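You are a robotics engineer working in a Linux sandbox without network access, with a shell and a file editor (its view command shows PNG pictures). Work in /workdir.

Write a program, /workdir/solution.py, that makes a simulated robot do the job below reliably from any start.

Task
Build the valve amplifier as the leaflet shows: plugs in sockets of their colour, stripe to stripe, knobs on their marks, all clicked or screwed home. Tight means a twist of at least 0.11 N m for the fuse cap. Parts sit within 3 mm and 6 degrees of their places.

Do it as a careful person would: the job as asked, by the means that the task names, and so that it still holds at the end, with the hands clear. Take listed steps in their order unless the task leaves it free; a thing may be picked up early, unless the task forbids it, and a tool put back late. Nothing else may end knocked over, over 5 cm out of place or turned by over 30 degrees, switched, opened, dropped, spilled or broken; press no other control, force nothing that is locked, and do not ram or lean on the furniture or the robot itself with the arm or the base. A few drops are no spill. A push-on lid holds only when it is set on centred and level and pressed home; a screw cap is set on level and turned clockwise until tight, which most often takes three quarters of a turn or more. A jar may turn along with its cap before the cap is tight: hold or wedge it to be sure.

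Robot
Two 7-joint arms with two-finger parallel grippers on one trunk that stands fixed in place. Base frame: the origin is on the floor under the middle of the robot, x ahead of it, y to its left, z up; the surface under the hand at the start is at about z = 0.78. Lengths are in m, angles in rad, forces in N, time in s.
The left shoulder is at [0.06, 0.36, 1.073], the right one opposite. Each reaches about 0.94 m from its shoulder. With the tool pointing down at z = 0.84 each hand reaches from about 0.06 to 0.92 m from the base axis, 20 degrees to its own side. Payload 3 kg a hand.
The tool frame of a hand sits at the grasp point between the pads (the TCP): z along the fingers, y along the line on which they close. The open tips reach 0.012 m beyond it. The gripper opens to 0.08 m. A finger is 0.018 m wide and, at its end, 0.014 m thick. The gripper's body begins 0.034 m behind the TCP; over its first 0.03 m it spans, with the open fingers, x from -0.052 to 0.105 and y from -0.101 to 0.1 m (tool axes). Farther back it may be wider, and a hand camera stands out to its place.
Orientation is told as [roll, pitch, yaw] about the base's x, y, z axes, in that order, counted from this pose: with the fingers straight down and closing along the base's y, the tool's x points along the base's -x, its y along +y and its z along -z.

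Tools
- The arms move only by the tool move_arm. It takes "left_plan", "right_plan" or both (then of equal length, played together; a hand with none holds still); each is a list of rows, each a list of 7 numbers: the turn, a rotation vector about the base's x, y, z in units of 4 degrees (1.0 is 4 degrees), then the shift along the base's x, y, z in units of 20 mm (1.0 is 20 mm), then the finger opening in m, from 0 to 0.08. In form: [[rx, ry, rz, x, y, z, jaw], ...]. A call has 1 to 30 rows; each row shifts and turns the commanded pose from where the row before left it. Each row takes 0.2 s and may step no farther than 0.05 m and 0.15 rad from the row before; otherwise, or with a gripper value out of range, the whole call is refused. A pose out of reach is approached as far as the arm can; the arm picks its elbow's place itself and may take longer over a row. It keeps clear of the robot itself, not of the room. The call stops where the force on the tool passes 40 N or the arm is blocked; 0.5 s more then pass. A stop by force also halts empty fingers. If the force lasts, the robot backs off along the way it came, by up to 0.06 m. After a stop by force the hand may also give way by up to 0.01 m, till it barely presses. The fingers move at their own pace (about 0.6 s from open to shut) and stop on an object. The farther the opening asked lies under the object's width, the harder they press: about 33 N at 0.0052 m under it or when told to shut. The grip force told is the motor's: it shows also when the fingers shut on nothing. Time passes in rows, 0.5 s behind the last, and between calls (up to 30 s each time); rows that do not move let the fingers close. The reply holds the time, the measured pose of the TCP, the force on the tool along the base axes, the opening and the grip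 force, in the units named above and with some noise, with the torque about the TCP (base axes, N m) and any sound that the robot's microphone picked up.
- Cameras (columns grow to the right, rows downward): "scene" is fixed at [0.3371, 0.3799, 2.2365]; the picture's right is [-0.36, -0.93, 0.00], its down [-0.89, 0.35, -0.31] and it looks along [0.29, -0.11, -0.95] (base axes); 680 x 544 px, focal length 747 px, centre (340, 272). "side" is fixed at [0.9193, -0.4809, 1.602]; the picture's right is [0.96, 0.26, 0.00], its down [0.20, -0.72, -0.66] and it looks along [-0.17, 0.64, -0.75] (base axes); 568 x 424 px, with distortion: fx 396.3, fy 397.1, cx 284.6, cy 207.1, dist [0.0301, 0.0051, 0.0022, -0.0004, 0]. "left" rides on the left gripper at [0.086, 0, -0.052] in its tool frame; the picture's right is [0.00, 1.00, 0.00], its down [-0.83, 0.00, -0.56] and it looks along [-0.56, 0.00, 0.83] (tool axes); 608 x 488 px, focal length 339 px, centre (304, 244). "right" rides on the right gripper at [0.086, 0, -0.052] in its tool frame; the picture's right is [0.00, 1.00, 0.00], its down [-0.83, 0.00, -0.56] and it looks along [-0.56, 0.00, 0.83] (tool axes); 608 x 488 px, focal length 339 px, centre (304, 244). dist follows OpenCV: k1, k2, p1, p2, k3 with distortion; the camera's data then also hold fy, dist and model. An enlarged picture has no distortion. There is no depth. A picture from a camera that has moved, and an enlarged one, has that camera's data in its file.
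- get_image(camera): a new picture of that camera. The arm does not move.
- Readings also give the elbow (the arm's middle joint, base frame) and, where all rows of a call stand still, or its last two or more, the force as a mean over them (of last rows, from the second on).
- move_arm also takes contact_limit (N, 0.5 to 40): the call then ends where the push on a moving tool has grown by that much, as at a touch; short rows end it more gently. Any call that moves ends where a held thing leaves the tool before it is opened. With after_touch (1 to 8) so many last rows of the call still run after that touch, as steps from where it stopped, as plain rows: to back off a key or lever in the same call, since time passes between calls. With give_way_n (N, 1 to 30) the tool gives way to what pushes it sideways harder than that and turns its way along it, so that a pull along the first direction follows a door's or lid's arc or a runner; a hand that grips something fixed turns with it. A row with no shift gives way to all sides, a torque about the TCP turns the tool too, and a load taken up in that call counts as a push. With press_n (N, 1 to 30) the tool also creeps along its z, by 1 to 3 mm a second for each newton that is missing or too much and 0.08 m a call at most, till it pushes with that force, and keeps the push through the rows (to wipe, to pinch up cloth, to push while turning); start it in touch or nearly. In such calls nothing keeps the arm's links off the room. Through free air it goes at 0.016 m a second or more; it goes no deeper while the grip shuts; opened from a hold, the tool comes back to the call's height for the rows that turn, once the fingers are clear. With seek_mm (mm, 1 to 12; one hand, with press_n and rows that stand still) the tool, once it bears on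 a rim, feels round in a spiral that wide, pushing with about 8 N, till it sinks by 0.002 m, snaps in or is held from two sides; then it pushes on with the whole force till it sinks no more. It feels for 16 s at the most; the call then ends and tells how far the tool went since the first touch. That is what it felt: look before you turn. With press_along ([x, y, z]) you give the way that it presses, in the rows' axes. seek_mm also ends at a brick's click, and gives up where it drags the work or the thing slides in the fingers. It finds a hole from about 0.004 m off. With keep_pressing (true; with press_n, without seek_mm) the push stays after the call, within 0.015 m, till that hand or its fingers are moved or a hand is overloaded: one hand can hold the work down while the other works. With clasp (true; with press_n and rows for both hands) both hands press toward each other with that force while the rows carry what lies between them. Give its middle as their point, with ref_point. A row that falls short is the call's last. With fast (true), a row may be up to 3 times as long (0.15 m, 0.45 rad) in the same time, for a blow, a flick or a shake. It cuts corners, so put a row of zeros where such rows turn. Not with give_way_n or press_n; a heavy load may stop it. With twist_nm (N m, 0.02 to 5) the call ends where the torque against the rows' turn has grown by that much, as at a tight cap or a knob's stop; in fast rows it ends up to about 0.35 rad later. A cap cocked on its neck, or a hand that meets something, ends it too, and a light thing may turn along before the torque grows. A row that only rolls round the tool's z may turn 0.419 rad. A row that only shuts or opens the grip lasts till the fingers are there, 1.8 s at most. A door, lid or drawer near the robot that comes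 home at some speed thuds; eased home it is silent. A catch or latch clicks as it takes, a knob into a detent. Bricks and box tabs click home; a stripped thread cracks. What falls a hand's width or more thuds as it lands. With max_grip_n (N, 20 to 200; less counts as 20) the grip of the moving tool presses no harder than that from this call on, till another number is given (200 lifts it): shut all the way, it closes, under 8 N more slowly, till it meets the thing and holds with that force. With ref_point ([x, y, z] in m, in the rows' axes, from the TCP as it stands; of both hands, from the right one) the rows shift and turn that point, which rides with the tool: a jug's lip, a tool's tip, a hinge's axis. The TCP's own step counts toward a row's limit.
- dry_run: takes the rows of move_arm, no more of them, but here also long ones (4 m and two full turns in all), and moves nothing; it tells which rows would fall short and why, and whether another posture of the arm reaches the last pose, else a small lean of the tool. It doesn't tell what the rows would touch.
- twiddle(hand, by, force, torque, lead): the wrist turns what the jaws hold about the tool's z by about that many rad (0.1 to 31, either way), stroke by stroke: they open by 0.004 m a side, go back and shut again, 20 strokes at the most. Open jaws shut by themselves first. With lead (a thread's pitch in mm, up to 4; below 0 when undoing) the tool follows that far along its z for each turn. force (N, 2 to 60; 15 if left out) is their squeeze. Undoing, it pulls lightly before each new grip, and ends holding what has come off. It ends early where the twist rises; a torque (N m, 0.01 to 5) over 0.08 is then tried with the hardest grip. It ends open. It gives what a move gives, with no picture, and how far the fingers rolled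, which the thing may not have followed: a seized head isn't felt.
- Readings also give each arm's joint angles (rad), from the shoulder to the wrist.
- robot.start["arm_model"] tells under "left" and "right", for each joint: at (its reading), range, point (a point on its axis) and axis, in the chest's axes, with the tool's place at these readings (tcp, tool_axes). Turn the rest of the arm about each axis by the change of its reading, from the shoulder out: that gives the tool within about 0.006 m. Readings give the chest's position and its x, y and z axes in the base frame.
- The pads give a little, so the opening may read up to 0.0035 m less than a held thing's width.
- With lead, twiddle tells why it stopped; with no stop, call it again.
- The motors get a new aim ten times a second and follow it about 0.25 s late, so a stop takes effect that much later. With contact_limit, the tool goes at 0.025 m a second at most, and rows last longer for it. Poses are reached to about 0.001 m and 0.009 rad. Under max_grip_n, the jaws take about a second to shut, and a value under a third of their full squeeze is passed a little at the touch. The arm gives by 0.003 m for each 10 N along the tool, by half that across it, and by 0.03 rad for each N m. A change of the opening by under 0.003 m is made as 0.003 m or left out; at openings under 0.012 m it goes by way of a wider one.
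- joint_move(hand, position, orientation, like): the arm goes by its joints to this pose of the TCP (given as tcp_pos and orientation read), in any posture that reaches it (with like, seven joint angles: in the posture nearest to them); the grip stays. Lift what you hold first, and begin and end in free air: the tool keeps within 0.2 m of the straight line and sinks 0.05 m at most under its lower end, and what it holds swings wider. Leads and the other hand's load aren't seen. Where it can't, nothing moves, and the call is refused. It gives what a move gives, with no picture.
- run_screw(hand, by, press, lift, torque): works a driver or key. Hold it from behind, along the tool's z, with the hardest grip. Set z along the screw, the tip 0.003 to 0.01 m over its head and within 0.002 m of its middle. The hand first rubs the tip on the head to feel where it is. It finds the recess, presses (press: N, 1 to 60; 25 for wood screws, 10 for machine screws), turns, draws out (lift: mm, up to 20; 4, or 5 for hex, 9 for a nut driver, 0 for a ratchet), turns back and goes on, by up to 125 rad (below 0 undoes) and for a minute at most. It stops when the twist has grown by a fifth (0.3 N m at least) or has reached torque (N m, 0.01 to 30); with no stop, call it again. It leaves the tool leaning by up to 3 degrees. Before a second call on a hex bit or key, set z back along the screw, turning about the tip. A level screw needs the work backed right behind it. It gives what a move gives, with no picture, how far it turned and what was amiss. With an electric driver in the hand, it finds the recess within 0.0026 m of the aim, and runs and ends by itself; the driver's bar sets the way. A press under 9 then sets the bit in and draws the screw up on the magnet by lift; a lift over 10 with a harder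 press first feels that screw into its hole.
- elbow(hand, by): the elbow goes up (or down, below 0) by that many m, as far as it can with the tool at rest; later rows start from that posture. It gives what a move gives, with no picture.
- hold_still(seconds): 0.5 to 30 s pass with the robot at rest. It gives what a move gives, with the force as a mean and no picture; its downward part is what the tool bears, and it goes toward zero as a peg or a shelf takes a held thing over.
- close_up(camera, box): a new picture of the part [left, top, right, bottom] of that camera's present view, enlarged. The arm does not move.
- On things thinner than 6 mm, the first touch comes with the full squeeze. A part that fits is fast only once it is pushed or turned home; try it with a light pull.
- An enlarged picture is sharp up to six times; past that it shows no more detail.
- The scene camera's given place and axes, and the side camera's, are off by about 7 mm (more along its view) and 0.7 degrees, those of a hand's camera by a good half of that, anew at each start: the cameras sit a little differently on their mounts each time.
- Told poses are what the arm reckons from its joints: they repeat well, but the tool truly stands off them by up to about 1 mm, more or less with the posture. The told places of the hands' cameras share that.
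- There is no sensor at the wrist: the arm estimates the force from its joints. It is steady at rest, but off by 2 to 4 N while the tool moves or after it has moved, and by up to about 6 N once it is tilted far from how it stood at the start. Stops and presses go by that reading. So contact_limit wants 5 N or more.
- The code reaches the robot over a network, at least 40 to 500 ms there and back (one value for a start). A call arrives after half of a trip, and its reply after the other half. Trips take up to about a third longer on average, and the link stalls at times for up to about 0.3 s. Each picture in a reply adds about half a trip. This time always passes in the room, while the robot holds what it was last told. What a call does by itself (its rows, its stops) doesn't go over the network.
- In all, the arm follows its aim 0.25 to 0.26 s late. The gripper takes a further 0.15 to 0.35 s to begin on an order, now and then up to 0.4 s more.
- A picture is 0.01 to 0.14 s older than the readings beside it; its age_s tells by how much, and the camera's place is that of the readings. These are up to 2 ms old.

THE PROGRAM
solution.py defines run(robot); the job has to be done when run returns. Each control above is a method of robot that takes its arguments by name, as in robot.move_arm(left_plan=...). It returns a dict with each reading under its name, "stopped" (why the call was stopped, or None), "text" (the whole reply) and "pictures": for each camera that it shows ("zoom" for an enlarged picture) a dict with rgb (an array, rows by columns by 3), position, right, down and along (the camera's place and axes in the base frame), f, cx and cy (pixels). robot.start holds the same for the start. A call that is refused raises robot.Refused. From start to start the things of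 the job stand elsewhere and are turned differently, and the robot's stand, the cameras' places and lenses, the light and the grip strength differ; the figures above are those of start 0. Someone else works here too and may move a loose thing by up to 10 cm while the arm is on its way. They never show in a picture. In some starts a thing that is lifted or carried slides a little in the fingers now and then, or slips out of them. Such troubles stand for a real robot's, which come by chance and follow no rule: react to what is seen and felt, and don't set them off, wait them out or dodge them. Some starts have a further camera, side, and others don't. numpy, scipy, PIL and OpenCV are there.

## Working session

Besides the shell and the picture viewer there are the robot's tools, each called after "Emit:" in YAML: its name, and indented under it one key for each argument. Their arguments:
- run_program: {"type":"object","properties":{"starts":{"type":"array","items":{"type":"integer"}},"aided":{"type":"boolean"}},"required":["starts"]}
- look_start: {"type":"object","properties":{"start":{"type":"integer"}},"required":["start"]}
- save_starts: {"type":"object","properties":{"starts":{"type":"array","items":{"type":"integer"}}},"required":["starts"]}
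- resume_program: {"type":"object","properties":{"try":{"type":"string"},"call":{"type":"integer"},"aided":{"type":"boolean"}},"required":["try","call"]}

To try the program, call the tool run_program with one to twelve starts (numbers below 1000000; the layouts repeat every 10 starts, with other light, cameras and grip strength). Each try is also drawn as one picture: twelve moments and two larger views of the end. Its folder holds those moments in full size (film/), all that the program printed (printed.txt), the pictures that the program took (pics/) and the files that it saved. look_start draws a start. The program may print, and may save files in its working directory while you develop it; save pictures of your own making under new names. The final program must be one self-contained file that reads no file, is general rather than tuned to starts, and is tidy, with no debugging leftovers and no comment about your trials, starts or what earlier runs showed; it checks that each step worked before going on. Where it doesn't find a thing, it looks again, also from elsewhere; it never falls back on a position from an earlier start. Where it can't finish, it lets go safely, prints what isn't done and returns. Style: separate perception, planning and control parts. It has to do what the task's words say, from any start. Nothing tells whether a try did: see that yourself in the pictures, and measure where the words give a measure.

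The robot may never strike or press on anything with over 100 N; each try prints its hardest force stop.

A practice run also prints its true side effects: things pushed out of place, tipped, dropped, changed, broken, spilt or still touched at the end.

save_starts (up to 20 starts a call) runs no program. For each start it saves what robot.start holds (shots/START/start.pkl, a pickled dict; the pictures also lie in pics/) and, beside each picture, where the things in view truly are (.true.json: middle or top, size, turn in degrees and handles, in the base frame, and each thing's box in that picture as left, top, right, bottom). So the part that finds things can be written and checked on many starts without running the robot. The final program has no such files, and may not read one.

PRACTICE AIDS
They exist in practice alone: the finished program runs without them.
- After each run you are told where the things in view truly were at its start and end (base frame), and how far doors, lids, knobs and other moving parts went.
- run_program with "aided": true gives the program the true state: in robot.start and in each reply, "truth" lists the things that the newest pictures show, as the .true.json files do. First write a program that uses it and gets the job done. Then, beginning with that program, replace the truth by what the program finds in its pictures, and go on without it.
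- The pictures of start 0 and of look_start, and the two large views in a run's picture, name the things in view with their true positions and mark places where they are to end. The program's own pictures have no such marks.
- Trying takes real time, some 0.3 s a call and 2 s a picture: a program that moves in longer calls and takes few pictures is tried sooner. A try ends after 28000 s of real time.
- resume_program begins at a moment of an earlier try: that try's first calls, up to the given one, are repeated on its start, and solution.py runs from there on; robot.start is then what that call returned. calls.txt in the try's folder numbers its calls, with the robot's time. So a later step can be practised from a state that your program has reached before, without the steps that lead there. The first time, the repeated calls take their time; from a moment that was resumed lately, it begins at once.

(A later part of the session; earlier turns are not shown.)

```bash
cd /workdir && cat src/24_fit.py src/28_measure.py
```

```text
# ---- Fitting a part's outline to the edges in some views -----------------------------

VIEW_ERROR = 0.5 * MM       # how far one view may be off against the others


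@dataclass
class Edges:
    """Points of an outline and, across each, the offsets and strengths of the nearest edges."""
    points: np.ndarray
    normals: np.ndarray
    weights: np.ndarray
    offsets: np.ndarray
    strengths: np.ndarray

    @staticmethod
    def joined(several):
        return Edges(*(np.concatenate(column) for column in zip(*(vars(some).values() for some in several))))


def strongest(points, normals, weights, ticks, response, strength):
    before, at, after = response[:, :-2], response[:, 1:-1], response[:, 2:]
    strengths = (at > before) * (at >= after) * strength[:, 1:-1]
    offsets = ticks[1:-1] + (ticks[1] - ticks[0]) * peak_offset(before, at, after)
    best = np.argsort(-strengths, axis=1)[:, :4]
    return Edges(points, normals, weights, *(np.take_along_axis(a, best, axis=1) for a in (offsets, strengths)))


def find_edges(view, kind, pose, reach, space):
    """Sharp changes of tone near the part's edges."""
    eye, pixel = view.camera.p, view.pixel_size(pose.p)
    points, tangents = kind.shape.outline(pose.inverse().apply(eye), np.clip(kind.shape.radius / 5, 2 * MM, 4 * MM))
    seen = view.shows(pose.apply(points), space)
    points, tangents = pose.apply(points[seen]), tangents[seen] @ pose.R.T
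    rays = unit(points - eye)
    across = np.cross(rays, tangents)
    normals, step = unit(across), max(0.15 * MM, 0.6 * pixel)
    ticks = np.arange(-round(reach / step) - 4, round(reach / step) + 5) * step
    beside = np.linspace(-1, 1, 5)[:, None, None] * max(1 * MM, 1.8 * pixel) * np.cross(normals, rays)
    profiles = view.sample(view.tones, (points + beside)[:, :, None] + ticks[:, None] * normals[:, None]).mean(axis=0)
    contrast = np.linalg.norm(ndimage.gaussian_filter1d(profiles, 1.2, axis=1, order=1), axis=2)
    noise = 0.006 + 0.75 * (np.quantile(contrast, 0.3) if contrast.size else 0)
    strength = np.maximum(contrast - noise, 0) / (contrast + noise)
    return strongest(points, normals, np.linalg.norm(across, axis=1), ticks, contrast, strength)


def looks_of(kind, pose):
    """A lying shield mirrors the ceiling all along; a standing one shows only its rim."""
    return [("metal", kind.shape)] if kind is SHIELD and pose.lean > 30 * DEG else kind.looks


def unhidden(view, kind, pose, solid, points, space):
    """Which points of one of a part's coloured solids the view shows."""
    seen, back = view.shows(points, space), pose.inverse()
    for other in [other for _, other in looks_of(kind, pose)] + [CAN_TOP] * (kind is CAPACITOR):
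        if other is not solid:
            seen &= exposed(other, back.apply(points), back.apply(view.camera.p))
    return seen


def silhouette(view, solid, pose):
    """Points round a convex solid as the view shows it, and the directions that lead out of it."""
    corners = pose.apply(solid.hull)
    corners = corners[cv2.convexHull(view.project(corners).astype(np.float32), returnPoints=False)[:, 0]]
    sides = np.roll(corners, -1, axis=0) - corners
    across = np.cross(unit(corners - view.camera.p), sides)
    marks = np.concatenate([[0], np.cumsum(np.linalg.norm(across, axis=1))])
    places = np.interp(inner_ticks(0, marks[-1], 4 * MM), marks, np.arange(len(marks)))
    side = places.astype(int)
    points = corners[side] + (places - side)[:, None] * sides[side]
    return points, unit(across[side]) * np.sign(dot(across[side], points - corners.mean(axis=0)))[:, None]


def find_borders(view, kind, pose, reach, space):
    """Where the colours of the part's materials end, near their silhouettes."""
    ticks, found = np.arange(-reach - 6 * MM, reach + 6 * MM, 1 * MM), []
    for material, solid in looks_of(kind, pose):
        points, normals = silhouette(view, solid, pose)
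        seen = unhidden(view, kind, pose, solid, points, space)
        points, normals = points[seen], normals[seen]
        profiles = view.sample(view.likeness(material), points[:, None] + ticks[:, None] * normals[:, None]) / 255
        drop = np.maximum(-6 * ndimage.gaussian_filter1d(profiles, 2.4, axis=1, order=1), 0)
        found.append(strongest(points, normals, np.ones(len(points)), ticks, drop, drop))
    return Edges.joined(found)


def snap_to_edges(slopes, edges, starts, pull, widths):
    """Moves each start to where the outline lies on the most edges, and returns the best one.

    The unknowns are in units of their expected errors and drawn toward pull; slopes tells how
    far each one moves each point across the outline. Also returns each point's support.
    """
    slopes, offsets, strengths, x = (a.astype(np.float32) for a in (slopes, edges.offsets, edges.strengths, starts))
    for width in widths:
        kernel = strengths * np.exp(-0.5 * np.minimum(((offsets - (x @ slopes.T)[..., None]) / width) ** 2, 30))
        support, targets = kernel.max(axis=2), offsets[np.arange(len(offsets)), kernel.argmax(axis=2)]
        weighted = slopes.T * (0.5 * support * edges.weights / width ** 2)[:, None]
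        x = np.linalg.solve(weighted @ slopes + np.eye(len(pull)), weighted @ targets[..., None] + pull[:, None])[..., 0]
        x = x.astype(np.float32)
    best = np.argmax(support @ edges.weights - ((x - pull) ** 2).sum(axis=1))
    return x[best].astype(float), support[best]


def fit_outline(kind, pose, views, spread, space=None):
    """The pose near this one at which the part fits the views best, and the share of its outline found.

    The columns of spread are the expected errors, each a shift and a turn about the part's middle.
    """
    random, count = np.random.default_rng(0), spread.shape[1]
    doubt = max(np.linalg.norm(spread[:3], axis=0).max(), 0.7 * kind.size * np.linalg.norm(spread[3:], axis=0).max())
    fine = max(0.25 * MM, 0.55 * np.median([view.pixel_size(pose.p) for view in views]))
    stages = [(find_borders, 3 * doubt, 2 * MM, 30), (find_borders, 8 * MM, 1.5 * MM, 8)] if doubt > 4.5 * MM else []
    stages += [(find_edges, np.clip(2.5 * doubt, 3 * MM, 7 * MM), fine, 50), (find_edges, 2.5 * MM, fine, 10),
               (find_edges, 2 * MM, fine, 1)]
    moved, score = np.zeros(count), 0.0
    for find, reach, width, tries in stages:
        found = [find(view, kind, pose, reach, space) for view in views]
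        edges, middle = Edges.joined(found), pose.apply(kind.middle)
        if len(edges.points) < 12:
            return pose, 0.0
        slopes = np.hstack([edges.normals, np.cross(edges.points - middle, edges.normals)]) @ spread
        slips = block_diag(*[some.normals @ view.camera.R[:, :2] for some, view in zip(found, views)])
        pull = np.concatenate([-moved, np.zeros(slips.shape[1])])
        starts = random.normal(size=(tries, len(pull))) * np.linspace(0, 0.5 * reach / doubt, tries)[:, None]
        widths = np.geomspace(max(reach / 5, 2 * width), width, 5).repeat(2)
        x, support = snap_to_edges(np.hstack([slopes, VIEW_ERROR * slips]), edges, starts, pull, widths.tolist())
        change = spread @ x[:count]
        pose, moved = pose.turned(change[3:], middle).shifted(change[:3]), moved + x[:count]
        score = support @ edges.weights / (edges.weights.sum() + 5)
    return pose, score


def colour_merit(likenesses, strictness):
    """From pairs of the likeness inside and round a part, one pair for each of its materials."""
    contrasts = [np.maximum(inside * (inside - strictness * around), 0.04 * inside) for inside, around in likenesses]
    return np.prod(contrasts, axis=0) ** (1 / len(contrasts))


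@cache
def core_points(solid):
    """Points well inside a solid; a hollow one is too thin to keep off its skin."""
    points = np.random.default_rng(0).uniform(solid.hull.min(axis=0), solid.hull.max(axis=0), (1500, 3))
    return points[solid.holds(points, 0 if solid.hollow else -1.5 * MM)][:80]


def colour_score(kind, pose, views, space=None):
    """From 0 to 1, how well the colours in and round the part's silhouettes suit it.

    Shadows look black and the deck looks like glass, so these count for less round a part.
    """
    likenesses = []
    for material, solid in looks_of(kind, pose):
        inside, around = [], []
        for view in views:
            points, normals = silhouette(view, solid, pose)
            for values, some in ((inside, pose.apply(core_points(solid))), (around, points + 4 * MM * normals)):
                values.extend(view.sample(view.likeness(material), some)[unhidden(view, kind, pose, solid, some, space)])
        inside, around = (np.sum(values) / 255 / (len(values) + 5) for values in (inside, around))
        likenesses.append((inside, around * (0.4 if material in ("black", "glass") else 1)))
    return colour_merit(likenesses, 1.5)


def spigot_score(pose, views, space):
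    """How blue it is where a capacitor's spigot would stick out."""
    points = np.array([(x, y, -6) for x in (-2, 0, 2) for y in (-2, 0, 2)]) * MM
    values = []
    for view in views:
        seen = exposed(CAN, points, pose.inverse().apply(view.camera.p)) & view.shows(pose.apply(points), space)
        values.extend(view.sample(view.likeness("blue"), pose.apply(points))[seen] / 255)
    return np.sum(values) / (len(values) + 3)


def lookalikes(kind, pose, rough):
    """The pose and others in which the part looks much the same."""
    if kind is COVER:
        return [pose @ Pose(R=rot_z(turn * DEG)) for turn in ((0, 45, 90, 135) if rough else (0, 90))]
    if kind is CAPACITOR and pose.lean > 30 * DEG:
        return [pose, pose @ Pose(CAN.top * UP, rot_y(np.pi))]
    return [pose]


def fit_part(kind, pose, views, spread, space=None):
    pose, outline = fit_outline(kind, pose, views, spread, space)
    if kind is CAPACITOR:
        outline *= 0.9 + 0.25 * spigot_score(pose, views, space)
    return Part(kind, pose, np.sqrt(outline * colour_score(kind, pose, views, space)))


def fit_likeliest(kind, pose, views, spread, space, rough=False):
    fits = [fit_part(kind, option, views, spread, space) for option in lookalikes(kind, pose, rough)]
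    return max(fits, key=lambda part: part.score)


def freedom(level, vertical, lean, turn):
    return np.diag([level, level, vertical, lean, lean, turn])


def read_mark(kind, pose, view, space=None):
    """How far a stripe or pointer is turned from where the pose has it, and how clearly it shows."""
    sideways = np.vstack([view.camera.R[:, :2], np.zeros((3, 2))]) * MM
    pose, _ = fit_outline(kind, pose, [view], sideways, space)
    turns = np.arange(-180, 180) * DEG
    z, r = np.linspace(*kind.mark.ends, 9).T[:, :, None]
    brightness = np.log((cv2.blur(view.rgb, (3, 3)) / view.white).min(axis=2) + 10).astype(np.float32)

    def strip(offset):
        outward = heading(turns + kind.mark.bearing + offset / r)
        points = pose.apply(r[..., None] * outward + z[..., None] * UP)
        seen = view.shows(points[4], space)
        if kind.plug:
            seen &= outward[4] @ unit(pose.inverse().apply(view.camera.p) * [1, 1, 0]) > 0.35
        return np.where(seen, kind.mark.contrast * view.sample(brightness, points), np.nan)

    middle = np.mean([strip(offset) for offset in np.linspace(-0.4, 0.4, 5) * kind.mark.width], axis=0)
    beside = np.maximum(*[strip(side * (kind.mark.width / 2 + 1.5 * MM)) for side in (-1, 1)])
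    response = np.nan_to_num(np.sort(middle - beside, axis=0)[3])
    peak = np.argmax(response)
    near = np.arange(-12, 13)
    weights = np.maximum(response[(peak + near) % 360] - response[peak] / 2, 0) + 1e-9
    return turns[peak] + np.average(near, weights=weights) * DEG, response[peak]


# ---- Measuring a part whose place is roughly known -----------------------------------

CLEAR_MARK = 0.35           # the least contrast at which a stripe or pointer counts as seen


def with_mark(part, views, space=None):
    """The part, turned so that its stripe or pointer is where the views show it."""
    readings = [read_mark(part.kind, part.pose, view, space) for view in views] if part.kind.mark else []
    clearest, contrast = max(readings, key=lambda reading: reading[1], default=(0, 0))
    if contrast < CLEAR_MARK:
        return part
    offsets, weights = np.array([(wrap(turn - clearest), c ** 2 * (c > CLEAR_MARK)) for turn, c in readings]).T
    turn = clearest + np.average(offsets, weights=weights * (abs(offsets) < 10 * DEG))
    return replace(part, pose=part.pose @ Pose(R=rot_z(turn)), marked=True)


def measure(part, views, space):
    """The part as several close views show it. One that stands nearly upright is taken to stand flat."""
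    kind, doubt = part.kind, max(part.doubt, SIGHTED)
    spread = freedom(doubt, 2 * MM, 0.04 if part.standing else 15 * doubt, 25 * doubt)
    found = fit_likeliest(kind, part.pose, views, spread, space, rough=doubt > SIGHTED)
    if found.pose.lean < 5 * DEG:
        upright = found.pose.turned(swing(found.pose.axis, UP), found.middle)
        flat = fit_part(kind, upright, views, freedom(1 * MM, 1 * MM, 0, 0.03), space)
        found = flat if flat.score > 0.96 * found.score else found
    if kind.plug and found.standing:
        seen_side = np.sum([unit(found.pose.inverse().apply(view.camera.p)) for view in views], axis=0)
        found = replace(found, pose=found.pose @ Pose(R=rot_z(bearing(seen_side))))    # a stripe not seen is at the back
    return with_mark(found, views, space) if found.standing else found


def coincide(found, part):
    """Whether a part was found at its pose, to within what the task allows."""
    offset, symmetry = part.pose.inverse() @ found.pose, part.kind.symmetry
    askew = abs(wrap(symmetry * offset.yaw)) / max(symmetry, 1)
    return np.linalg.norm(found.middle - part.middle) < 2.8 * MM and max(offset.lean, askew * part.standing) < 5 * DEG


def confirms(view, part, space):
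    """Whether a view agrees that a part is at its pose, or at least shows too little of that place to deny it."""
    edges, _ = part.kind.shape.outline(part.pose.inverse().apply(view.camera.p), 3 * MM)
    if view.shows(part.pose.apply(edges), space).mean() < 0.3:
        return True
    pose, outline = fit_outline(part.kind, part.pose, [view], freedom(1 * MM, 0.3 * MM, 0.005, 0.02), space)
    colour = max(colour_score(part.kind, pose, [view], space), 0.15)    # a glossy face may mirror a light
    return np.sqrt(outline * colour) > 0.25 and coincide(with_mark(replace(part, pose=pose), [view] * part.marked, space), part)


def measure_held(part, view):
    """A part in the hand as that hand's camera shows it. It can only slide and swivel between the pads."""
    def spread(slide, swivel):
        turns = view.tool.R * [0.01, swivel, 0.01]
        shifts = np.cross(turns.T, part.middle - view.tool.apply(PAD_AHEAD * UP)).T
        return np.block([[view.tool.R * [slide, 0.3 * MM, slide], shifts], [np.zeros((3, 3)), turns]])

    firm, slid = (fit_part(part.kind, part.pose, [view], spread(*doubts)) for doubts in ((0.8 * MM, 0.02), (5 * MM, 0.15)))
    return with_mark(slid if slid.score > 1.15 * firm.score else firm, [view])
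```

```bash
cd /workdir && cat src/40_arm.py src/42_lookout.py
```

```text
# ======================================================================================
# Control
# ======================================================================================

class Setback(Exception):
    """A step that did not work out; the hand has to be freed and the bench looked at again."""


class Doubt(Setback):
    """A setback for which another look at one part is enough."""


class Arm:
    """Moves one hand and takes its camera's pictures."""

    def __init__(self, robot, hand):
        self.robot, self.hand = robot, hand
        self.reach = Reach(robot.start["arm_model"][hand], robot.start["chest position"])
        self.mount_error, self.white = np.zeros(6), np.ones(3)
        self.frame = Pose()     # brings what this arm reckons into line with the other one
        self.reply = robot.start
        self.aim = self.pose
        self.jaw = FULL_OPENING
        self.load = None        # the kind of part in the hand, and the tool's pose in that part's frame
        self.heard = ""
        outward = np.sign(self.reach.shoulder[1]) * 35 * DEG
        self.home = Pose(self.reach.shoulder + 0.57 * heading(outward), rot_z(outward) @ TOOL_DOWN)

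    def reading(self, name):
        return self.reply[f"{self.hand}_{name}"]

    @property
    def pose(self):
        turn = Rotation.from_euler("xyz", self.reading("orientation")).as_matrix()
        return self.frame @ Pose(self.reading("tcp_pos"), turn @ TOOL_DOWN)

    @property
    def joints(self):
        return np.array(self.reading("joint angles"))

    @property
    def width(self):
        return self.reading("width")

    @property
    def force(self):
        return np.array(self.reading("ft_force"))

    @property
    def points(self):
        """The hand and what it holds, as points in the tool frame."""
        points = hand_points(round(max(self.width, self.jaw), 3))
        return np.concatenate([points, load_points(*self.load)]) if self.load else points

    def is_at(self, goal):
        offset = goal.inverse() @ self.pose
        return np.linalg.norm(offset.p) < 2.5 * MM and np.linalg.norm(rotation_vector(offset.R)) < 0.025

    def note(self, reply):
        self.reply = reply
        self.heard += " ".join(line for line in reply["text"].splitlines() if line.startswith("heard"))
        if reply["stopped"] or "out of reach" in reply["text"] and not self.is_at(self.aim):
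            self.aim = self.pose
        return reply["stopped"]

    def row(self, start, end):
        turn, shift = rotation_vector(end.R @ start.R.T) / (4 * DEG), (end.p - start.p) / (20 * MM)
        return [float(value) for value in (*turn @ self.frame.R, *shift @ self.frame.R, self.jaw)]

    def play(self, poses, **options):
        """Goes through the poses, one a row. Returns why it was stopped, if it was."""
        for first in range(0, len(poses), 30):
            some = poses[first:first + 30]
            rows = [self.row(a, b) for a, b in zip([self.aim, *some], some)]
            self.aim = some[-1]
            if self.note(self.robot.move_arm(**{f"{self.hand}_plan": rows}, **options)):
                return self.reply["stopped"]
        return None

    @staticmethod
    def paced(path, step, turn=0.14):
        """The path as a list of poses no farther apart than the step and the turn."""
        turns = rotation_vector(path.R[1:] @ np.swapaxes(path.R[:-1], 1, 2))
        shifts = np.diff(path.p, axis=0)
        efforts = np.maximum(np.linalg.norm(shifts, axis=1) / step, np.linalg.norm(turns, axis=1) / turn) + 1e-9
        marks = np.concatenate([[0], np.cumsum(efforts)])
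        places = np.interp(spaced(0, marks[-1], 1)[1:], marks, np.arange(len(path)))
        legs = np.minimum(places.astype(int), len(shifts) - 1)
        return [Pose(path.p[k] + (s - k) * shifts[k], rotation((s - k) * turns[k]) @ path.R[k])
                for s, k in zip(places, legs)]

    def line(self, goal, step=15 * MM, **options):
        return self.play(self.paced(Pose.stack([self.aim, goal]), step), **options)

    def set_jaw(self, opening, **options):
        self.jaw = float(np.clip(opening, 0, FULL_OPENING))
        self.play([self.aim], **options)

    def cross(self, space, goal):
        """Rises, goes over whatever stands between and sinks to the goal."""
        path = route(self.reach, space, self.aim, goal, self.points)
        if path is None:
            raise Setback(f"the {self.hand} arm finds no way")
        rise = self.paced(Pose.stack([self.aim, path[0]]), 20 * MM)
        sink = self.paced(Pose.stack([path[-1], goal]), 20 * MM)
        if self.play(rise + [path[0]] + self.paced(path, 40 * MM) + [path[-1]] + sink):
            raise Setback(f"the {self.hand} arm was stopped on its way")

    def swing(self, space, goal):
        """Goes to the goal by its joints, ending with the elbow up, if that way is clear. Returns whether it did."""
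        own = self.frame.inverse() @ goal
        joints = self.reach.joints_for(own)
        path = self.frame @ self.reach.tool_at(np.linspace(self.joints, joints, 60))
        if (np.linalg.norm(path.p[-1] - goal.p) > 3 * MM or space.at_lamp(path).any() or not space.passable(path, self.points)
                or not space.passable(self.reach.posture(path).forearm, FOREARM_POINTS)):
            return False
        if self.width < self.jaw - 5 * MM:
            self.set_jaw(self.jaw)
        try:
            orientation = Rotation.from_matrix(own.R @ TOOL_DOWN).as_euler("xyz")
            reply = self.robot.joint_move(
                hand=self.hand, position=own.p.tolist(), orientation=orientation.tolist(), like=joints.tolist())
        except self.robot.Refused:
            return False
        self.aim = goal
        if self.note(reply):
            raise Setback(f"the {self.hand} arm was stopped on its way")
        return True

    def travel(self, space, goal):
        """Goes to a pose in free air. The elbow wanders when the arm follows rows, so it is set right as needed."""
        if self.load or not self.swing(space, goal):
            self.cross(space, goal)
            wander = abs(self.joints[2]) if self.is_at(goal) else np.inf
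            if wander > 0.4 and not self.swing(space, goal) and wander > 0.9:
                self.cross(space, self.home)
                self.swing(space, self.home)
                self.cross(space, goal)
        if not self.is_at(goal):
            self.aim = self.pose
            self.cross(space, goal)
        if not self.is_at(goal):
            raise Setback(f"the {self.hand} arm did not arrive")

    def over(self, space, pose):
        """The lowest pose straight over this one from which the hand may travel."""
        return pose.raised(space.lift(Pose.stack([pose]), self.points)[0])

    def lower(self, goal, heights, limit=9):
        """Sinks to each of these heights over the goal, making up for the arm's lag. Returns whether something stopped it."""
        for height in heights:
            lag = rotation(np.clip(rotation_vector(self.aim.R @ self.pose.R.T), -0.01, 0.01) / 2)
            drift = np.clip(self.aim.p - self.pose.p, -1.5 * MM, 1.5 * MM) / 2
            start, end = self.aim, Pose(goal.p + drift + height * UP, lag @ goal.R)
            if self.line(end, 4 * MM, contact_limit=limit):
                way = unit(end.p - start.p)
                self.aim = Pose(start.p + way * ((self.pose.p - start.p) @ way), end.R)
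                return True
        return False

    def picture(self, target=None, radius=None):
        """A view through the hand's camera, enlarged to a ball round the target if one is given."""
        if target is None:
            picture = self.robot.get_image(camera=self.hand)["pictures"][self.hand]
        else:
            whole = View(self.robot.start["pictures"][self.hand])
            whole.told = self.pose @ CAMERA_MOUNT
            whole.remount(self.mount_error)
            half = whole.size / 2 * np.clip(2 * radius / whole.pixel_size(target) / whole.size[1], 1 / 6, 0.95)
            middle = np.clip(whole.project(target), half, whole.size - half)
            box = [int(round(edge)) for edge in (*(middle - half), *(middle + half))]
            picture = self.robot.close_up(camera=self.hand, box=box)["pictures"]["zoom"]
        view = View(picture, self.white, self.pose, self.width)
        view.told = self.frame @ view.told
        return view.remount(self.mount_error)


class Crew:
    """The two arms, of which only one is over the bench at a time."""

    def __init__(self, robot):
        self.arms = {hand: Arm(robot, hand) for hand in HANDS}

    def park(self, space, but=None):
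        for arm in self.arms.values():
            if arm.hand != but and np.linalg.norm(arm.aim.p - arm.home.p) > 10 * MM:
                arm.travel(space, arm.home)

    def free_hands(self):
        """Sets down whatever a hand still holds, right where it is."""
        for arm in self.arms.values():
            if arm.jaw == 0:
                if arm.load and arm.width > 10 * MM:
                    arm.lower(arm.aim, [TABLE_HEIGHT - arm.aim.p[2]], limit=7)
                arm.set_jaw(arm.width + 10 * MM)
            arm.load = None

    def call(self, hand, space):
        self.park(space, but=hand)
        return self.arms[hand]


class Lookout:
    """Takes the pictures that keep the model of the bench true."""

    PLAUSIBLE, FOUND, SURE = 0.15, 0.33, 0.45       # grades of a part's score

    def __init__(self, robot, crew):
        self.robot, self.crew = robot, crew
        self.bench, self.surveys = Bench(self.find_chassis()), 0
        for hand in HANDS:
            self.calibrate(hand)

    def find_chassis(self):
        def views():
            yield from (View(self.robot.start["pictures"][camera]) for camera in (*HANDS, "scene"))
            for arm in self.crew.arms.values():
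                arm.line(arm.home, 30 * MM)
            yield View(self.robot.get_image(camera="scene")["pictures"]["scene"])
            for arm in self.crew.arms.values():
                for inward in (0.4, 0.7, 1.0):
                    arm.line(Pose(arm.home.p * [1.2, 1 - inward, 1], TOOL_DOWN), 30 * MM)
                    yield arm.picture()
                arm.line(arm.home, 30 * MM)

        for chassis in map(spot_chassis, views()):
            if chassis is not None:
                return chassis
        raise Setback("the chassis was not found")

    def calibrate(self, hand):
        """Finds how a hand's camera sits on its mount, and where its arm reckons the chassis to be."""
        bench, views = self.bench, []
        space = bench.space(floor=UNSEEN_HEIGHT)
        arm = self.crew.call(hand, space)
        for _ in self.visits(arm, space, calibration_tour(arm.reach, space, bench.chassis)):
            views.append(arm.picture())
        arm.mount_error, chassis, count = calibrate(views, bench.chassis, [4 * MM, 0.007, 30 * MM, 0.1])
        if count < 3:
            raise Setback(f"the {hand} camera could not make out the chassis")
        arm.white = deck_colour(views, chassis)
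        if hand == HANDS[0]:
            bench.chassis = chassis
        arm.frame = bench.chassis @ chassis.inverse()
        arm.aim = arm.frame @ arm.aim

    @staticmethod
    def visits(arm, space, tour):
        """Brings the hand to each pose of a tour that it can get to."""
        arm.jaw = FULL_OPENING
        for tool in tour:
            try:
                arm.travel(space, tool)
            except Setback:
                continue
            yield tool

    def survey(self):
        """Looks over the whole bench for the loose parts, from another side each time."""
        bench, views = self.bench, []
        slant = 0.35 * heading(2.4 * self.surveys) * (self.surveys > 0)
        self.surveys += 1
        space = bench.space(floor=UNSEEN_HEIGHT)
        for hand in reversed(HANDS):
            arm = self.crew.call(hand, space)
            views += [arm.picture() for _ in self.visits(arm, space, survey_tour(arm.reach, space, bench.chassis, slant))]
        before = bench.loose(*LEAFLET)
        bench.parts = [part for part in bench.parts if part not in before]
        wanted = {kind: bench.missing(kind) for kind in LEAFLET} | {RING: 9}
        for part in find_parts(views, bench.chassis, wanted, before, bench.built(), bench.space()):
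            self.admit(part)

    def admit(self, part):
        """Adds a find to the bench if it is missing there, after a close look if it is doubtful."""
        def welcome(part):
            lacking = part.kind is RING or self.bench.missing(part.kind)
            return lacking and not any(overlap(part, other) for other in self.bench.parts)

        if part.score < (self.FOUND if part.kind is RING else self.PLAUSIBLE) or not welcome(part):
            return
        if part.score < self.SURE or part.kind is SHIELD and not part.standing:
            part = self.examine(replace(part, doubt=DISTURBED if part.score < self.FOUND else SIGHTED), floor=UNSEEN_HEIGHT)
        if part and welcome(part):
            self.bench.swap(None, part)
            if part.kind.plug and part.pose.lean < 10 * DEG and part.pose.p[2] < self.bench.chassis.p[2]:
                self.admit(Part(RING, Pose(part.pose.p - RING_HEIGHT * UP), self.SURE))

    def examine(self, part, hand=None, floor=0.0):
        """The part as close views show it, or None if they do not. A hand that is to take it also reads its mark."""
        arms, kind = self.crew.arms, part.kind
        space, surroundings = self.bench.space(floor=floor), self.bench.space(part)
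        nearest = min(arms, key=lambda hand: level_distance(arms[hand].reach.shoulder, part.middle))
        arm, views, found = self.crew.call(hand or nearest, space), [], None
        for _ in self.visits(arm, space, close_tour(arm.reach, space, surroundings, part, arm.joints[-1])):
            views.append(arm.picture(part.middle, kind.size + 2 * part.doubt + 6 * MM))
            if len(views) < 2:
                continue
            found = measure(part, views, surroundings)
            unread = hand and kind.mark and found.standing and not found.marked
            if found.score < self.PLAUSIBLE or not unread and (found.score > self.SURE or len(views) > 2):
                break
        return replace(found, doubt=MEASURED if hand else SIGHTED) if found and found.score > self.FOUND else None

    def in_place(self, arm, part):
        """Whether one picture from where the hand is now agrees that the part is at its pose."""
        view = arm.picture(part.middle, part.kind.size + 12 * MM)
        return confirms(view, part, self.bench.space(part))

    def misplaced(self, arm, part):
        """The part as it really sits, if pictures show that this is not as it should; else None."""
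        found = None if self.in_place(arm, part) else self.examine(part, arm.hand)
        return found if found and not coincide(found, part) else None
```

```bash
cd /workdir && cat src/44_fitter.py src/46_run.py src/36_sight.py dev/log.py
```

```text
class Fitter:
    """Carries out one move: takes the part, brings it over and sets it down or builds it in."""

    PUSHES = (30, 33, 36)   # forces in newtons for the tries at a push fit
    TIGHT = 0.15            # the twist in newton metres that the fuse cap is given
    PITCH = 1.5             # of its thread, in millimetres

    def __init__(self, move, crew, planner, lookout):
        self.move, self.kind, self.planner, self.lookout, self.bench = move, move.part.kind, planner, lookout, planner.bench
        self.arm = crew.call(move.hand, self.bench.space())
        self.grip = move.grip

    def run(self):
        self.take()
        try:
            self.bring()
            if self.move.seat is None:
                self.set_down(self.move.goal)
            else:
                self.build_in()
        except Setback:
            if self.holding:
                self.put_back()
            raise

    @property
    def holding(self):
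        return self.arm.jaw == 0 and 0.6 * self.move.width < self.arm.width < self.move.width + 3 * MM

    @property
    def held(self):
        return Part(self.kind, self.arm.pose @ self.grip.inverse())

    @property
    def height(self):
        return self.held.pose.p[2] - self.move.goal.p[2]

    def require(self, condition, failure):
        if not condition:
            raise Setback(f"the {self.kind.name} {failure}")

    def take(self):
        arm, part = self.arm, self.move.part
        tool = part.pose @ self.grip
        arm.jaw = self.planner.opening(self.bench.space(part), self.move.width, tool)
        arm.travel(self.bench.space(), arm.over(self.bench.space(), tool))
        if not self.lookout.in_place(arm, part):
            self.bench.swap(part, replace(part, doubt=DISTURBED))
            raise Doubt(f"the {self.kind.name} seems to have moved")
        if abs(arm.width - arm.jaw) > 3 * MM:
            arm.set_jaw(arm.jaw)
        self.require(not arm.lower(tool, [(arm.aim.p[2] - tool.p[2]) * 0.6, 0]), "could not be reached")
        arm.set_jaw(0)
        self.require(self.holding, "was not gripped")
        self.bench.swap(part, None)
        for other in self.bench.neighbours(part, 20 * MM):
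            if not other.standing:
                self.bench.swap(other, replace(other, doubt=DISTURBED))
        arm.load = self.kind, self.grip

    def bring(self):
        space = self.bench.space()
        self.arm.travel(space, self.arm.over(space, self.move.goal @ self.grip))

    def align(self, goal):
        """Sees how the part sits in the fingers and holds it straight over the goal."""
        arm = self.arm
        self.require(self.holding, "slipped out")
        held = measure_held(self.held, arm.picture(self.held.middle, self.kind.size + 12 * MM))
        self.grip = held.pose.inverse() @ arm.pose
        arm.load = self.kind, self.grip
        over = arm.over(self.bench.space(), goal @ self.grip)
        if not arm.is_at(over):
            arm.line(over, 8 * MM)

    def put_back(self):
        space = self.bench.space()
        self.arm.travel(space, self.arm.over(space, self.move.part.pose @ self.grip))
        self.set_down(self.move.part.pose)

    def set_down(self, goal):
        self.align(goal)
        self.arm.lower(goal @ self.grip, [13 * MM, -12 * MM], limit=7)
        self.let_go(replace(self.held, doubt=SIGHTED if self.held.standing else DISTURBED))

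    def let_go(self, part):
        arm = self.arm
        arm.line(arm.pose, 5 * MM)
        arm.set_jaw(self.planner.opening(self.bench.space(), self.move.width, arm.pose))
        arm.load = None
        self.bench.swap(None, part)
        arm.line(arm.over(self.bench.space(), arm.aim), 8 * MM)

    def build_in(self):
        self.enter()
        if self.kind.fastening == "snap":
            self.require(any(self.push_home(force) for force in self.PUSHES), "did not click home")
        elif self.kind.fastening == "screw":
            self.screw_home()
        part = Part(self.kind, self.move.goal, doubt=MEASURED, seat=self.move.seat, marked=self.move.part.marked)
        self.let_go(part)
        misplaced = self.lookout.misplaced(self.arm, part)
        if misplaced:
            self.bench.swap(part, misplaced)
            raise Doubt(f"the {self.kind.name} does not sit right")

    def enter(self):
        """Lowers the part into or onto its counterpart, trying round about if it comes to bear on the rim."""
        arm, lead_in = self.arm, self.kind.lead_in
        entered = 3 * MM if self.kind.fastening == "rest" else lead_in - 3 * MM
        for offset in [*np.zeros((2, 3)), *heading(np.arange(5) * 144 * DEG) * 2 * MM]:
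            self.align(self.move.goal)
            arm.heard = ""
            arm.lower((self.move.goal @ self.grip).shifted(offset), [lead_in + 10 * MM, lead_in + 3 * MM, -12 * MM], limit=10)
            self.require(self.holding, "slipped out")
            if self.height < entered or "snap" in arm.heard:
                return
            arm.line(arm.over(self.bench.space(), arm.aim), 8 * MM)
        self.require(False, "does not go in")

    def push_home(self, force):
        """Pushes till the part clicks or the force is reached. Where no click was heard, a light pull tells if it is fast."""
        arm = self.arm
        for _ in range(15):
            if "snap" in arm.heard or arm.force[2] > force or arm.play([arm.aim.raised(-2.5 * MM)]):
                break
        if "snap" in arm.heard:
            return True
        arm.line(arm.pose, 5 * MM)
        before = self.height
        arm.line(arm.aim.raised(3.5 * MM))
        return self.height < before + 1.2 * MM

    def screw_home(self):
        """Turns the cap in strokes short enough for the hand to clear its neighbours, till it is tight twice running."""
        arm, tight, turned = self.arm, 0, 0.0
        start, stroke = self.planner.stroke(arm.hand, self.bench.space(), self.kind, self.move.goal @ self.grip)
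        top = arm.pose.p[2]
        while tight < 2:
            self.require(turned < 35, "does not come tight")
            sunk = min(turned / (2 * np.pi) * self.PITCH, 4.5) * MM
            arm.line(Pose([*start.p[:2], top - sunk], start.R))
            stopped = arm.note(arm.robot.twiddle(hand=arm.hand, by=stroke, force=15, torque=self.TIGHT, lead=self.PITCH))
            arm.aim, arm.jaw = arm.pose, arm.width
            tight, turned = tight + 1 if stopped and "torque asked" in stopped else 0, turned + stroke


class Builder:
    """Works through the leaflet."""

    TRIES = 12              # setbacks that one step of the leaflet may have

    def __init__(self, robot):
        self.crew = Crew(robot)
        self.lookout = Lookout(robot, self.crew)
        self.bench = self.lookout.bench
        self.planner = Planner(self.bench, {hand: arm.reach for hand, arm in self.crew.arms.items()})

    def build(self):
        """Builds in as much as it can, clears the hands and returns the kinds of part that are not done."""
        self.lookout.survey()
        for kind in LEAFLET:
            if not self.do_step(kind):
                break
        with suppress(Setback):
            self.crew.park(self.bench.space())
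        return [kind for kind in LEAFLET if self.bench.free_seats(kind)]

    def do_step(self, kind):
        """Builds in all parts of a kind, going about it a little differently after each setback."""
        for attempt in range(self.TRIES):
            self.planner.whim = 0.2 * attempt
            try:
                self.fit_all(kind)
                return True
            except Setback as setback:
                print(f"Setback: {setback}.")
                self.crew.free_hands()
                if not isinstance(setback, Doubt):
                    with suppress(Setback):
                        self.lookout.survey()
        return False

    def fit_all(self, kind):
        for _ in range(25):
            if not self.bench.free_seats(kind):
                return
            if not self.bench.loose(kind):
                raise Setback(f"a {kind.name} has not been found")
            Fitter(self.choose_move(kind), self.crew, self.planner, self.lookout).run()
        raise Setback(f"the {kind.name} gets no nearer to its seat")

    def choose_move(self, kind):
        """Plans a move, and plans again after a close look at the part that it takes."""
        for part in self.bench.loose(*LEAFLET):
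            if part.doubt > SIGHTED:
                self.refresh(part)
        while True:
            move = self.planner.next_move(kind)
            if not move:
                raise Setback(f"no way was found to take a {kind.name}")
            if move.part.doubt <= MEASURED:
                return move
            self.refresh(move.part, move.hand)

    def refresh(self, part, hand=None):
        if not self.bench.swap(part, self.lookout.examine(part, hand)):
            raise Setback(f"a {part.kind.name} is not where it was")


def run(robot):
    try:
        undone = Builder(robot).build()
    except Setback as setback:
        print(f"Setback: {setback}.")
        undone = LEAFLET
    print(f"Not done: {', '.join(kind.name for kind in undone)}." if undone else "The amplifier is built.")
# ---- Where to look from --------------------------------------------------------------

UNSEEN_HEIGHT = 0.11        # how tall something may be that has not been found yet


def viewpoints(reach, space, target, distances):
    """Reachable, clear tool poses whose camera has the target in view."""
    yaw, pitch, above, distance = grid(
        np.arange(0, 360, 15) * DEG, np.array([-40, -28, -14, 0, 14, 28]) * DEG, np.array([4, 18]) * DEG, distances).T
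    axes = rot_z(yaw) @ rot_y(pitch) @ TOOL_DOWN
    direction = -(axes @ CAMERA_MOUNT.R @ rot_x(above))[..., 2]
    tools = Pose(target + distance[:, None] * direction - axes @ CAMERA_MOUNT.p, axes)
    ease = np.minimum(reach.posture(tools).ease, reach.posture(tools.raised(0.03)).ease)
    tools = tools[(ease > 0.5) & (direction[:, 2] > 0.45)]
    tools = tools[(space.frame @ tools).apply(HAND_POINTS[::9])[..., 0].max(axis=1) < MAT.high[0] - 50 * MM]
    tools = tools[space.lift(tools, hand_points(FULL_OPENING)[::2]) == 0]
    return tools[space.lift(reach.posture(tools).forearm, FOREARM_POINTS) == 0]


def eye_directions(tools, target):
    return unit(tools.apply(CAMERA_MOUNT.p) - target)


def calibration_tour(reach, space, chassis):
    """Tool poses that show the chassis from sides that differ as much as possible."""
    tools, traits = [], []
    for side in (-1, 1):
        target = chassis.apply([0, side * 0.09, 0])
        some = viewpoints(reach, space, target, [0.27])
        tools.append(some[eye_directions(some, target)[:, 2] > 0.62])
        traits.append(np.column_stack([tools[-1].R[..., 0], 2 * tools[-1].axis, np.full(len(tools[-1]), side / 2)]))
    tools, traits, chosen = Pose.stack(tools), np.concatenate(traits), [0]
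    while len(chosen) < 8:
        chosen.append(np.argmax(np.linalg.norm(traits[:, None] - traits[chosen], axis=2).min(axis=1)))
    return sorted(tools[chosen], key=lambda tool: reach.posture(tool).roll)


def survey_tour(reach, space, chassis, slant):
    """Tool poses that show this arm's half of the bench from above, leaning toward the slant."""
    side, tour = np.sign(reach.shoulder[1]), []
    for x, y in [(-12, 4), (14, 4), (14, 18), (12, 33), (10, 50), (-12, 52), (-12, 36), (-12, 20)]:
        target = chassis.apply([x / 100, side * y / 100, MAT.top])
        tools = viewpoints(reach, space, target, [0.33])
        if len(tools):
            turning = abs(reach.posture(tools).roll - np.mean(reach.roll_range))
            tour.append(tools[np.argmax(eye_directions(tools, target) @ unit(UP + slant) - 0.02 * turning)])
    return tour


def close_tour(reach, space, surroundings, part, roll):
    """Tool poses for close views of a part, each adding the most to those before it for the least turn of the wrist."""
    tools = viewpoints(reach, space, part.middle, [0.16, 0.2, 0.25, 0.31])
    eyes, directions = tools.apply(CAMERA_MOUNT.p), eye_directions(tools, part.middle)
    posture = reach.posture(tools)
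    worth = (surroundings.in_sight(eyes, part.pose.apply(part.kind.shape.hull[::3])).mean(axis=1)
             - 1.5 * np.linalg.norm(eyes - part.middle, axis=1) + 0.2 * posture.ease
             - 0.04 * abs(posture.roll - np.mean(reach.roll_range)) - 2 * (directions[:, 2] - 0.82) ** 2)
    sides = np.zeros((len(tools), 1), bool)
    if part.kind.plug and part.standing:
        outward = heading(np.arange(24) * 15 * DEG)
        sides = (directions @ outward.T > 0.3) & surroundings.in_sight(eyes, part.pose.p + PLUG_RADIUS * outward + 8 * MM * UP)
    novelty = np.full(len(tools), 0.9)
    for _ in range(min(len(tools), 6)):
        best = np.argmax(worth + novelty + 1.5 * sides.mean(axis=1) - 0.08 * abs(posture.roll - roll))
        roll = posture.roll[best]
        yield tools[best]
        novelty = np.minimum(novelty, np.linalg.norm(directions - directions[best], axis=1))
        sides &= ~sides[best]




# ---------------- dev logging ----------------
import pickle, time, traceback, builtins
np.set_printoptions(precision=4, suppress=True, linewidth=200)
_T0=time.time(); _LOG=open('log.txt','w'); _REC=open('rec.pkl','wb'); _S=dict(truth=None,calls=0,t=0,n=0,seen={})
def log(*a): builtins.print('%4d %5.0f c%d'%(time.time()-_T0,_S['t'],_S['calls']),*a,file=_LOG,flush=True)
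def print(*a): log('>>>',*a); builtins.print(*a)
def dumpv(v): return dict(png=cv2.imencode('.jpg',v.rgb,[cv2.IMWRITE_JPEG_QUALITY,98,cv2.IMWRITE_JPEG_SAMPLING_FACTOR,cv2.IMWRITE_JPEG_SAMPLING_FACTOR_444])[1],position=v.camera.p,right=v.camera.R[:,0],down=v.camera.R[:,1],along=v.camera.R[:,2],f=v.focal,cx=v.centre[0]+.5,cy=v.centre[1]+.5,tool=None if v.tool is None else (v.tool.p,v.tool.R),opening=v.opening,white=v.white)
def dumpp(q): return q and (q.kind.name,q.pose.p,q.pose.R,q.score,q.doubt,q.seat,q.marked)
def rec(what,views,*parts):
    b=_S.get('bench'); _S['n']+=1
    pickle.dump(dict(n=_S['n'],what=what,views=[dumpv(v) for v in views],parts=[dumpp(q) for q in parts],truth=_S['truth'],call=_S['calls'],chassis=(b.chassis.p,b.chassis.R),bench=[dumpp(q) for q in b.parts]),_REC); _REC.flush(); return '#%d'%_S['n']
def err(q):
    T=[t for t in _S['truth'] or [] if t['name']==q.kind.name and np.linalg.norm(q.middle-t['centre'])<.025]
    if not T: return ''
    t=min(T,key=lambda t:np.linalg.norm(q.middle-t['centre']))
    return 'ERR %s lean %.0f/%d%s'%(((q.middle-t['centre'])/MM).round(1),q.pose.lean/DEG,t['tilt'],' yaw %.1f'%(wrap(q.kind.symmetry*(q.pose.yaw-(t['yaw']+90)*DEG))/q.kind.symmetry/DEG) if q.kind.symmetry and q.standing else '')
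def pd(q): return 'None' if not q else '%s %s s%.2f%s %s'%(q.kind.name,q.middle.round(3),q.score,' M' if q.marked else '',err(q))
_TR=open('trace.pkl','wb')
class Spy:
    def __init__(s,r): s.r=r; s.start=r.start; s.Refused=r.Refused; pickle.dump(('start',{},{k:v for k,v in r.start.items() if k!='pictures'}),_TR)
    def __getattr__(s,n):
        def f(**k):
            try: o=getattr(s.r,n)(**k)
            except s.Refused as e: log('   REFUSED',n,str(e)[:200]); raise
            _S['calls']+=1; _S['t']=o.get('time_s',_S['t'])
            pickle.dump((n,k,dict({a:b for a,b in o.items() if a not in('pictures','truth')},real=time.time()-_T0)),_TR); _TR.flush()
            if n in('get_image','close_up'): _S['truth']=o.get('truth')
            h=[l[:200] for l in o['text'].splitlines() if not l.startswith(('left_','right_','chest','time_s','stops so','stopped')) and 'joints allow' not in l] if n not in('get_image','close_up') else []
            st=o['stopped'] or ''
            if 'changed by as much' in st: st=''
            if h or st: log('   !',n,*h,st[:150])
            return o
        return f
def wrapf(owner,name,after):
    g=globals(); f=g[name] if owner is None else getattr(owner,name)
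    def w(*a,**k):
        t=time.time(); r=f(*a,**k); _S['dt']=time.time()-t; after(r,*a,**k); return r
    g.__setitem__(name,w) if owner is None else setattr(owner,name,w)
wrapf(Bench,'__init__',lambda r,s,*a:_S.update(bench=s))
wrapf(Lookout,'calibrate',lambda r,s,h:log('calib',h,(s.crew.arms[h].mount_error/MM).round(1),s.bench.chassis.p,'%.4f'%s.bench.chassis.yaw,s.crew.arms[h].white.round(2)))
wrapf(None,'find_parts',lambda r,v,*a,**k:log('search',rec('survey',v,*r),len(v),len(r),'%.0fs'%_S['dt']))
wrapf(Lookout,'survey',lambda r,s,*a,**k:log('surveyed: missing',[k.name for k in LEAFLET if s.bench.missing(k)],'rings',len(s.bench.loose(RING))))
wrapf(None,'measure',lambda r,q,v,*a,**k:_S.update(m=(v,q,r)))
def _ex(r,s,q,*a,**k):
    v,q0,f=_S.pop('m',([],q,None)); log('examine',rec('examine',v,q,f),len(v),'OK' if r else 'REJECT','from s%.2f'%q.score,pd(f))
wrapf(Lookout,'examine',_ex)
wrapf(None,'fit_part',lambda r,*a,**k:_S.update(f=r,f0=_S.get('f')))
def _cf(r,v,q,sp):
    f=Part(q.kind,*fit_outline(q.kind,q.pose,[v],freedom(1*MM,.3*MM,.005,.02),sp)); f=with_mark(f,[v]*q.marked,sp)
    log('  confirm' if q.seat is None else '  SEATED',rec('confirm',[v],q,f),r,'d%.1f/%.1f'%(np.linalg.norm(q.middle-f.middle)/MM,(q.pose.inverse()@f.pose).yaw/DEG),'s%.2f'%f.score,'M'*f.marked,q.kind.name,err(q))
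wrapf(None,'confirms',_cf)
wrapf(None,'measure_held',lambda r,q,v,*a:log('  held',rec('held',[v],q,r),'s%.2f/%.2f'%(_S['f0'].score,_S['f'].score),'d',((r.pose.p-q.pose.p)/MM).round(1),(rotation_vector(r.pose.R@q.pose.R.T)/DEG).round(1),'M' if r.marked else '',err(r),'prior',err(q)))
wrapf(Planner,'next_move',lambda m,s,k:log('plan %.0fs'%_S['dt'],m and '%s %s %s -> %s tilt %d/%d cost %.1f grip %s'%(m.part.kind.name,m.part.middle.round(3),m.hand,'ring' if m.ring else 'mat' if m.seat is None else m.seat,180.5-(m.part.pose@m.grip).lean/DEG,180.5-(m.goal@m.grip).lean/DEG,m.cost,(m.grip.p/MM).round())))
wrapf(Arm,'lower',lambda r,s,g,*a,**k:log('  lower',r,((s.pose.p-g.p)/MM).round(1),(rotation_vector(s.pose.R@g.R.T)/DEG).round(1),s.force,s.width))
wrapf(Fitter,'take',lambda r,s:log('  taken',s.arm.width,s.move.width,s.arm.reading('grasp_force')))
wrapf(Fitter,'push_home',lambda r,s,f:log('  push',r,'h%.1f'%(s.height/MM),s.arm.force))
_run=run
def run(robot):
    try: _run(Spy(robot))
    except BaseException: log(traceback.format_exc()); builtins.print(traceback.format_exc()[-500:])
    log('end')
Builder.TRIES=4
_ds=Builder.do_step
Builder.do_step=lambda s,k:(_ds(s,k),log('== step',k.name,s.bench.free_seats(k)))
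```

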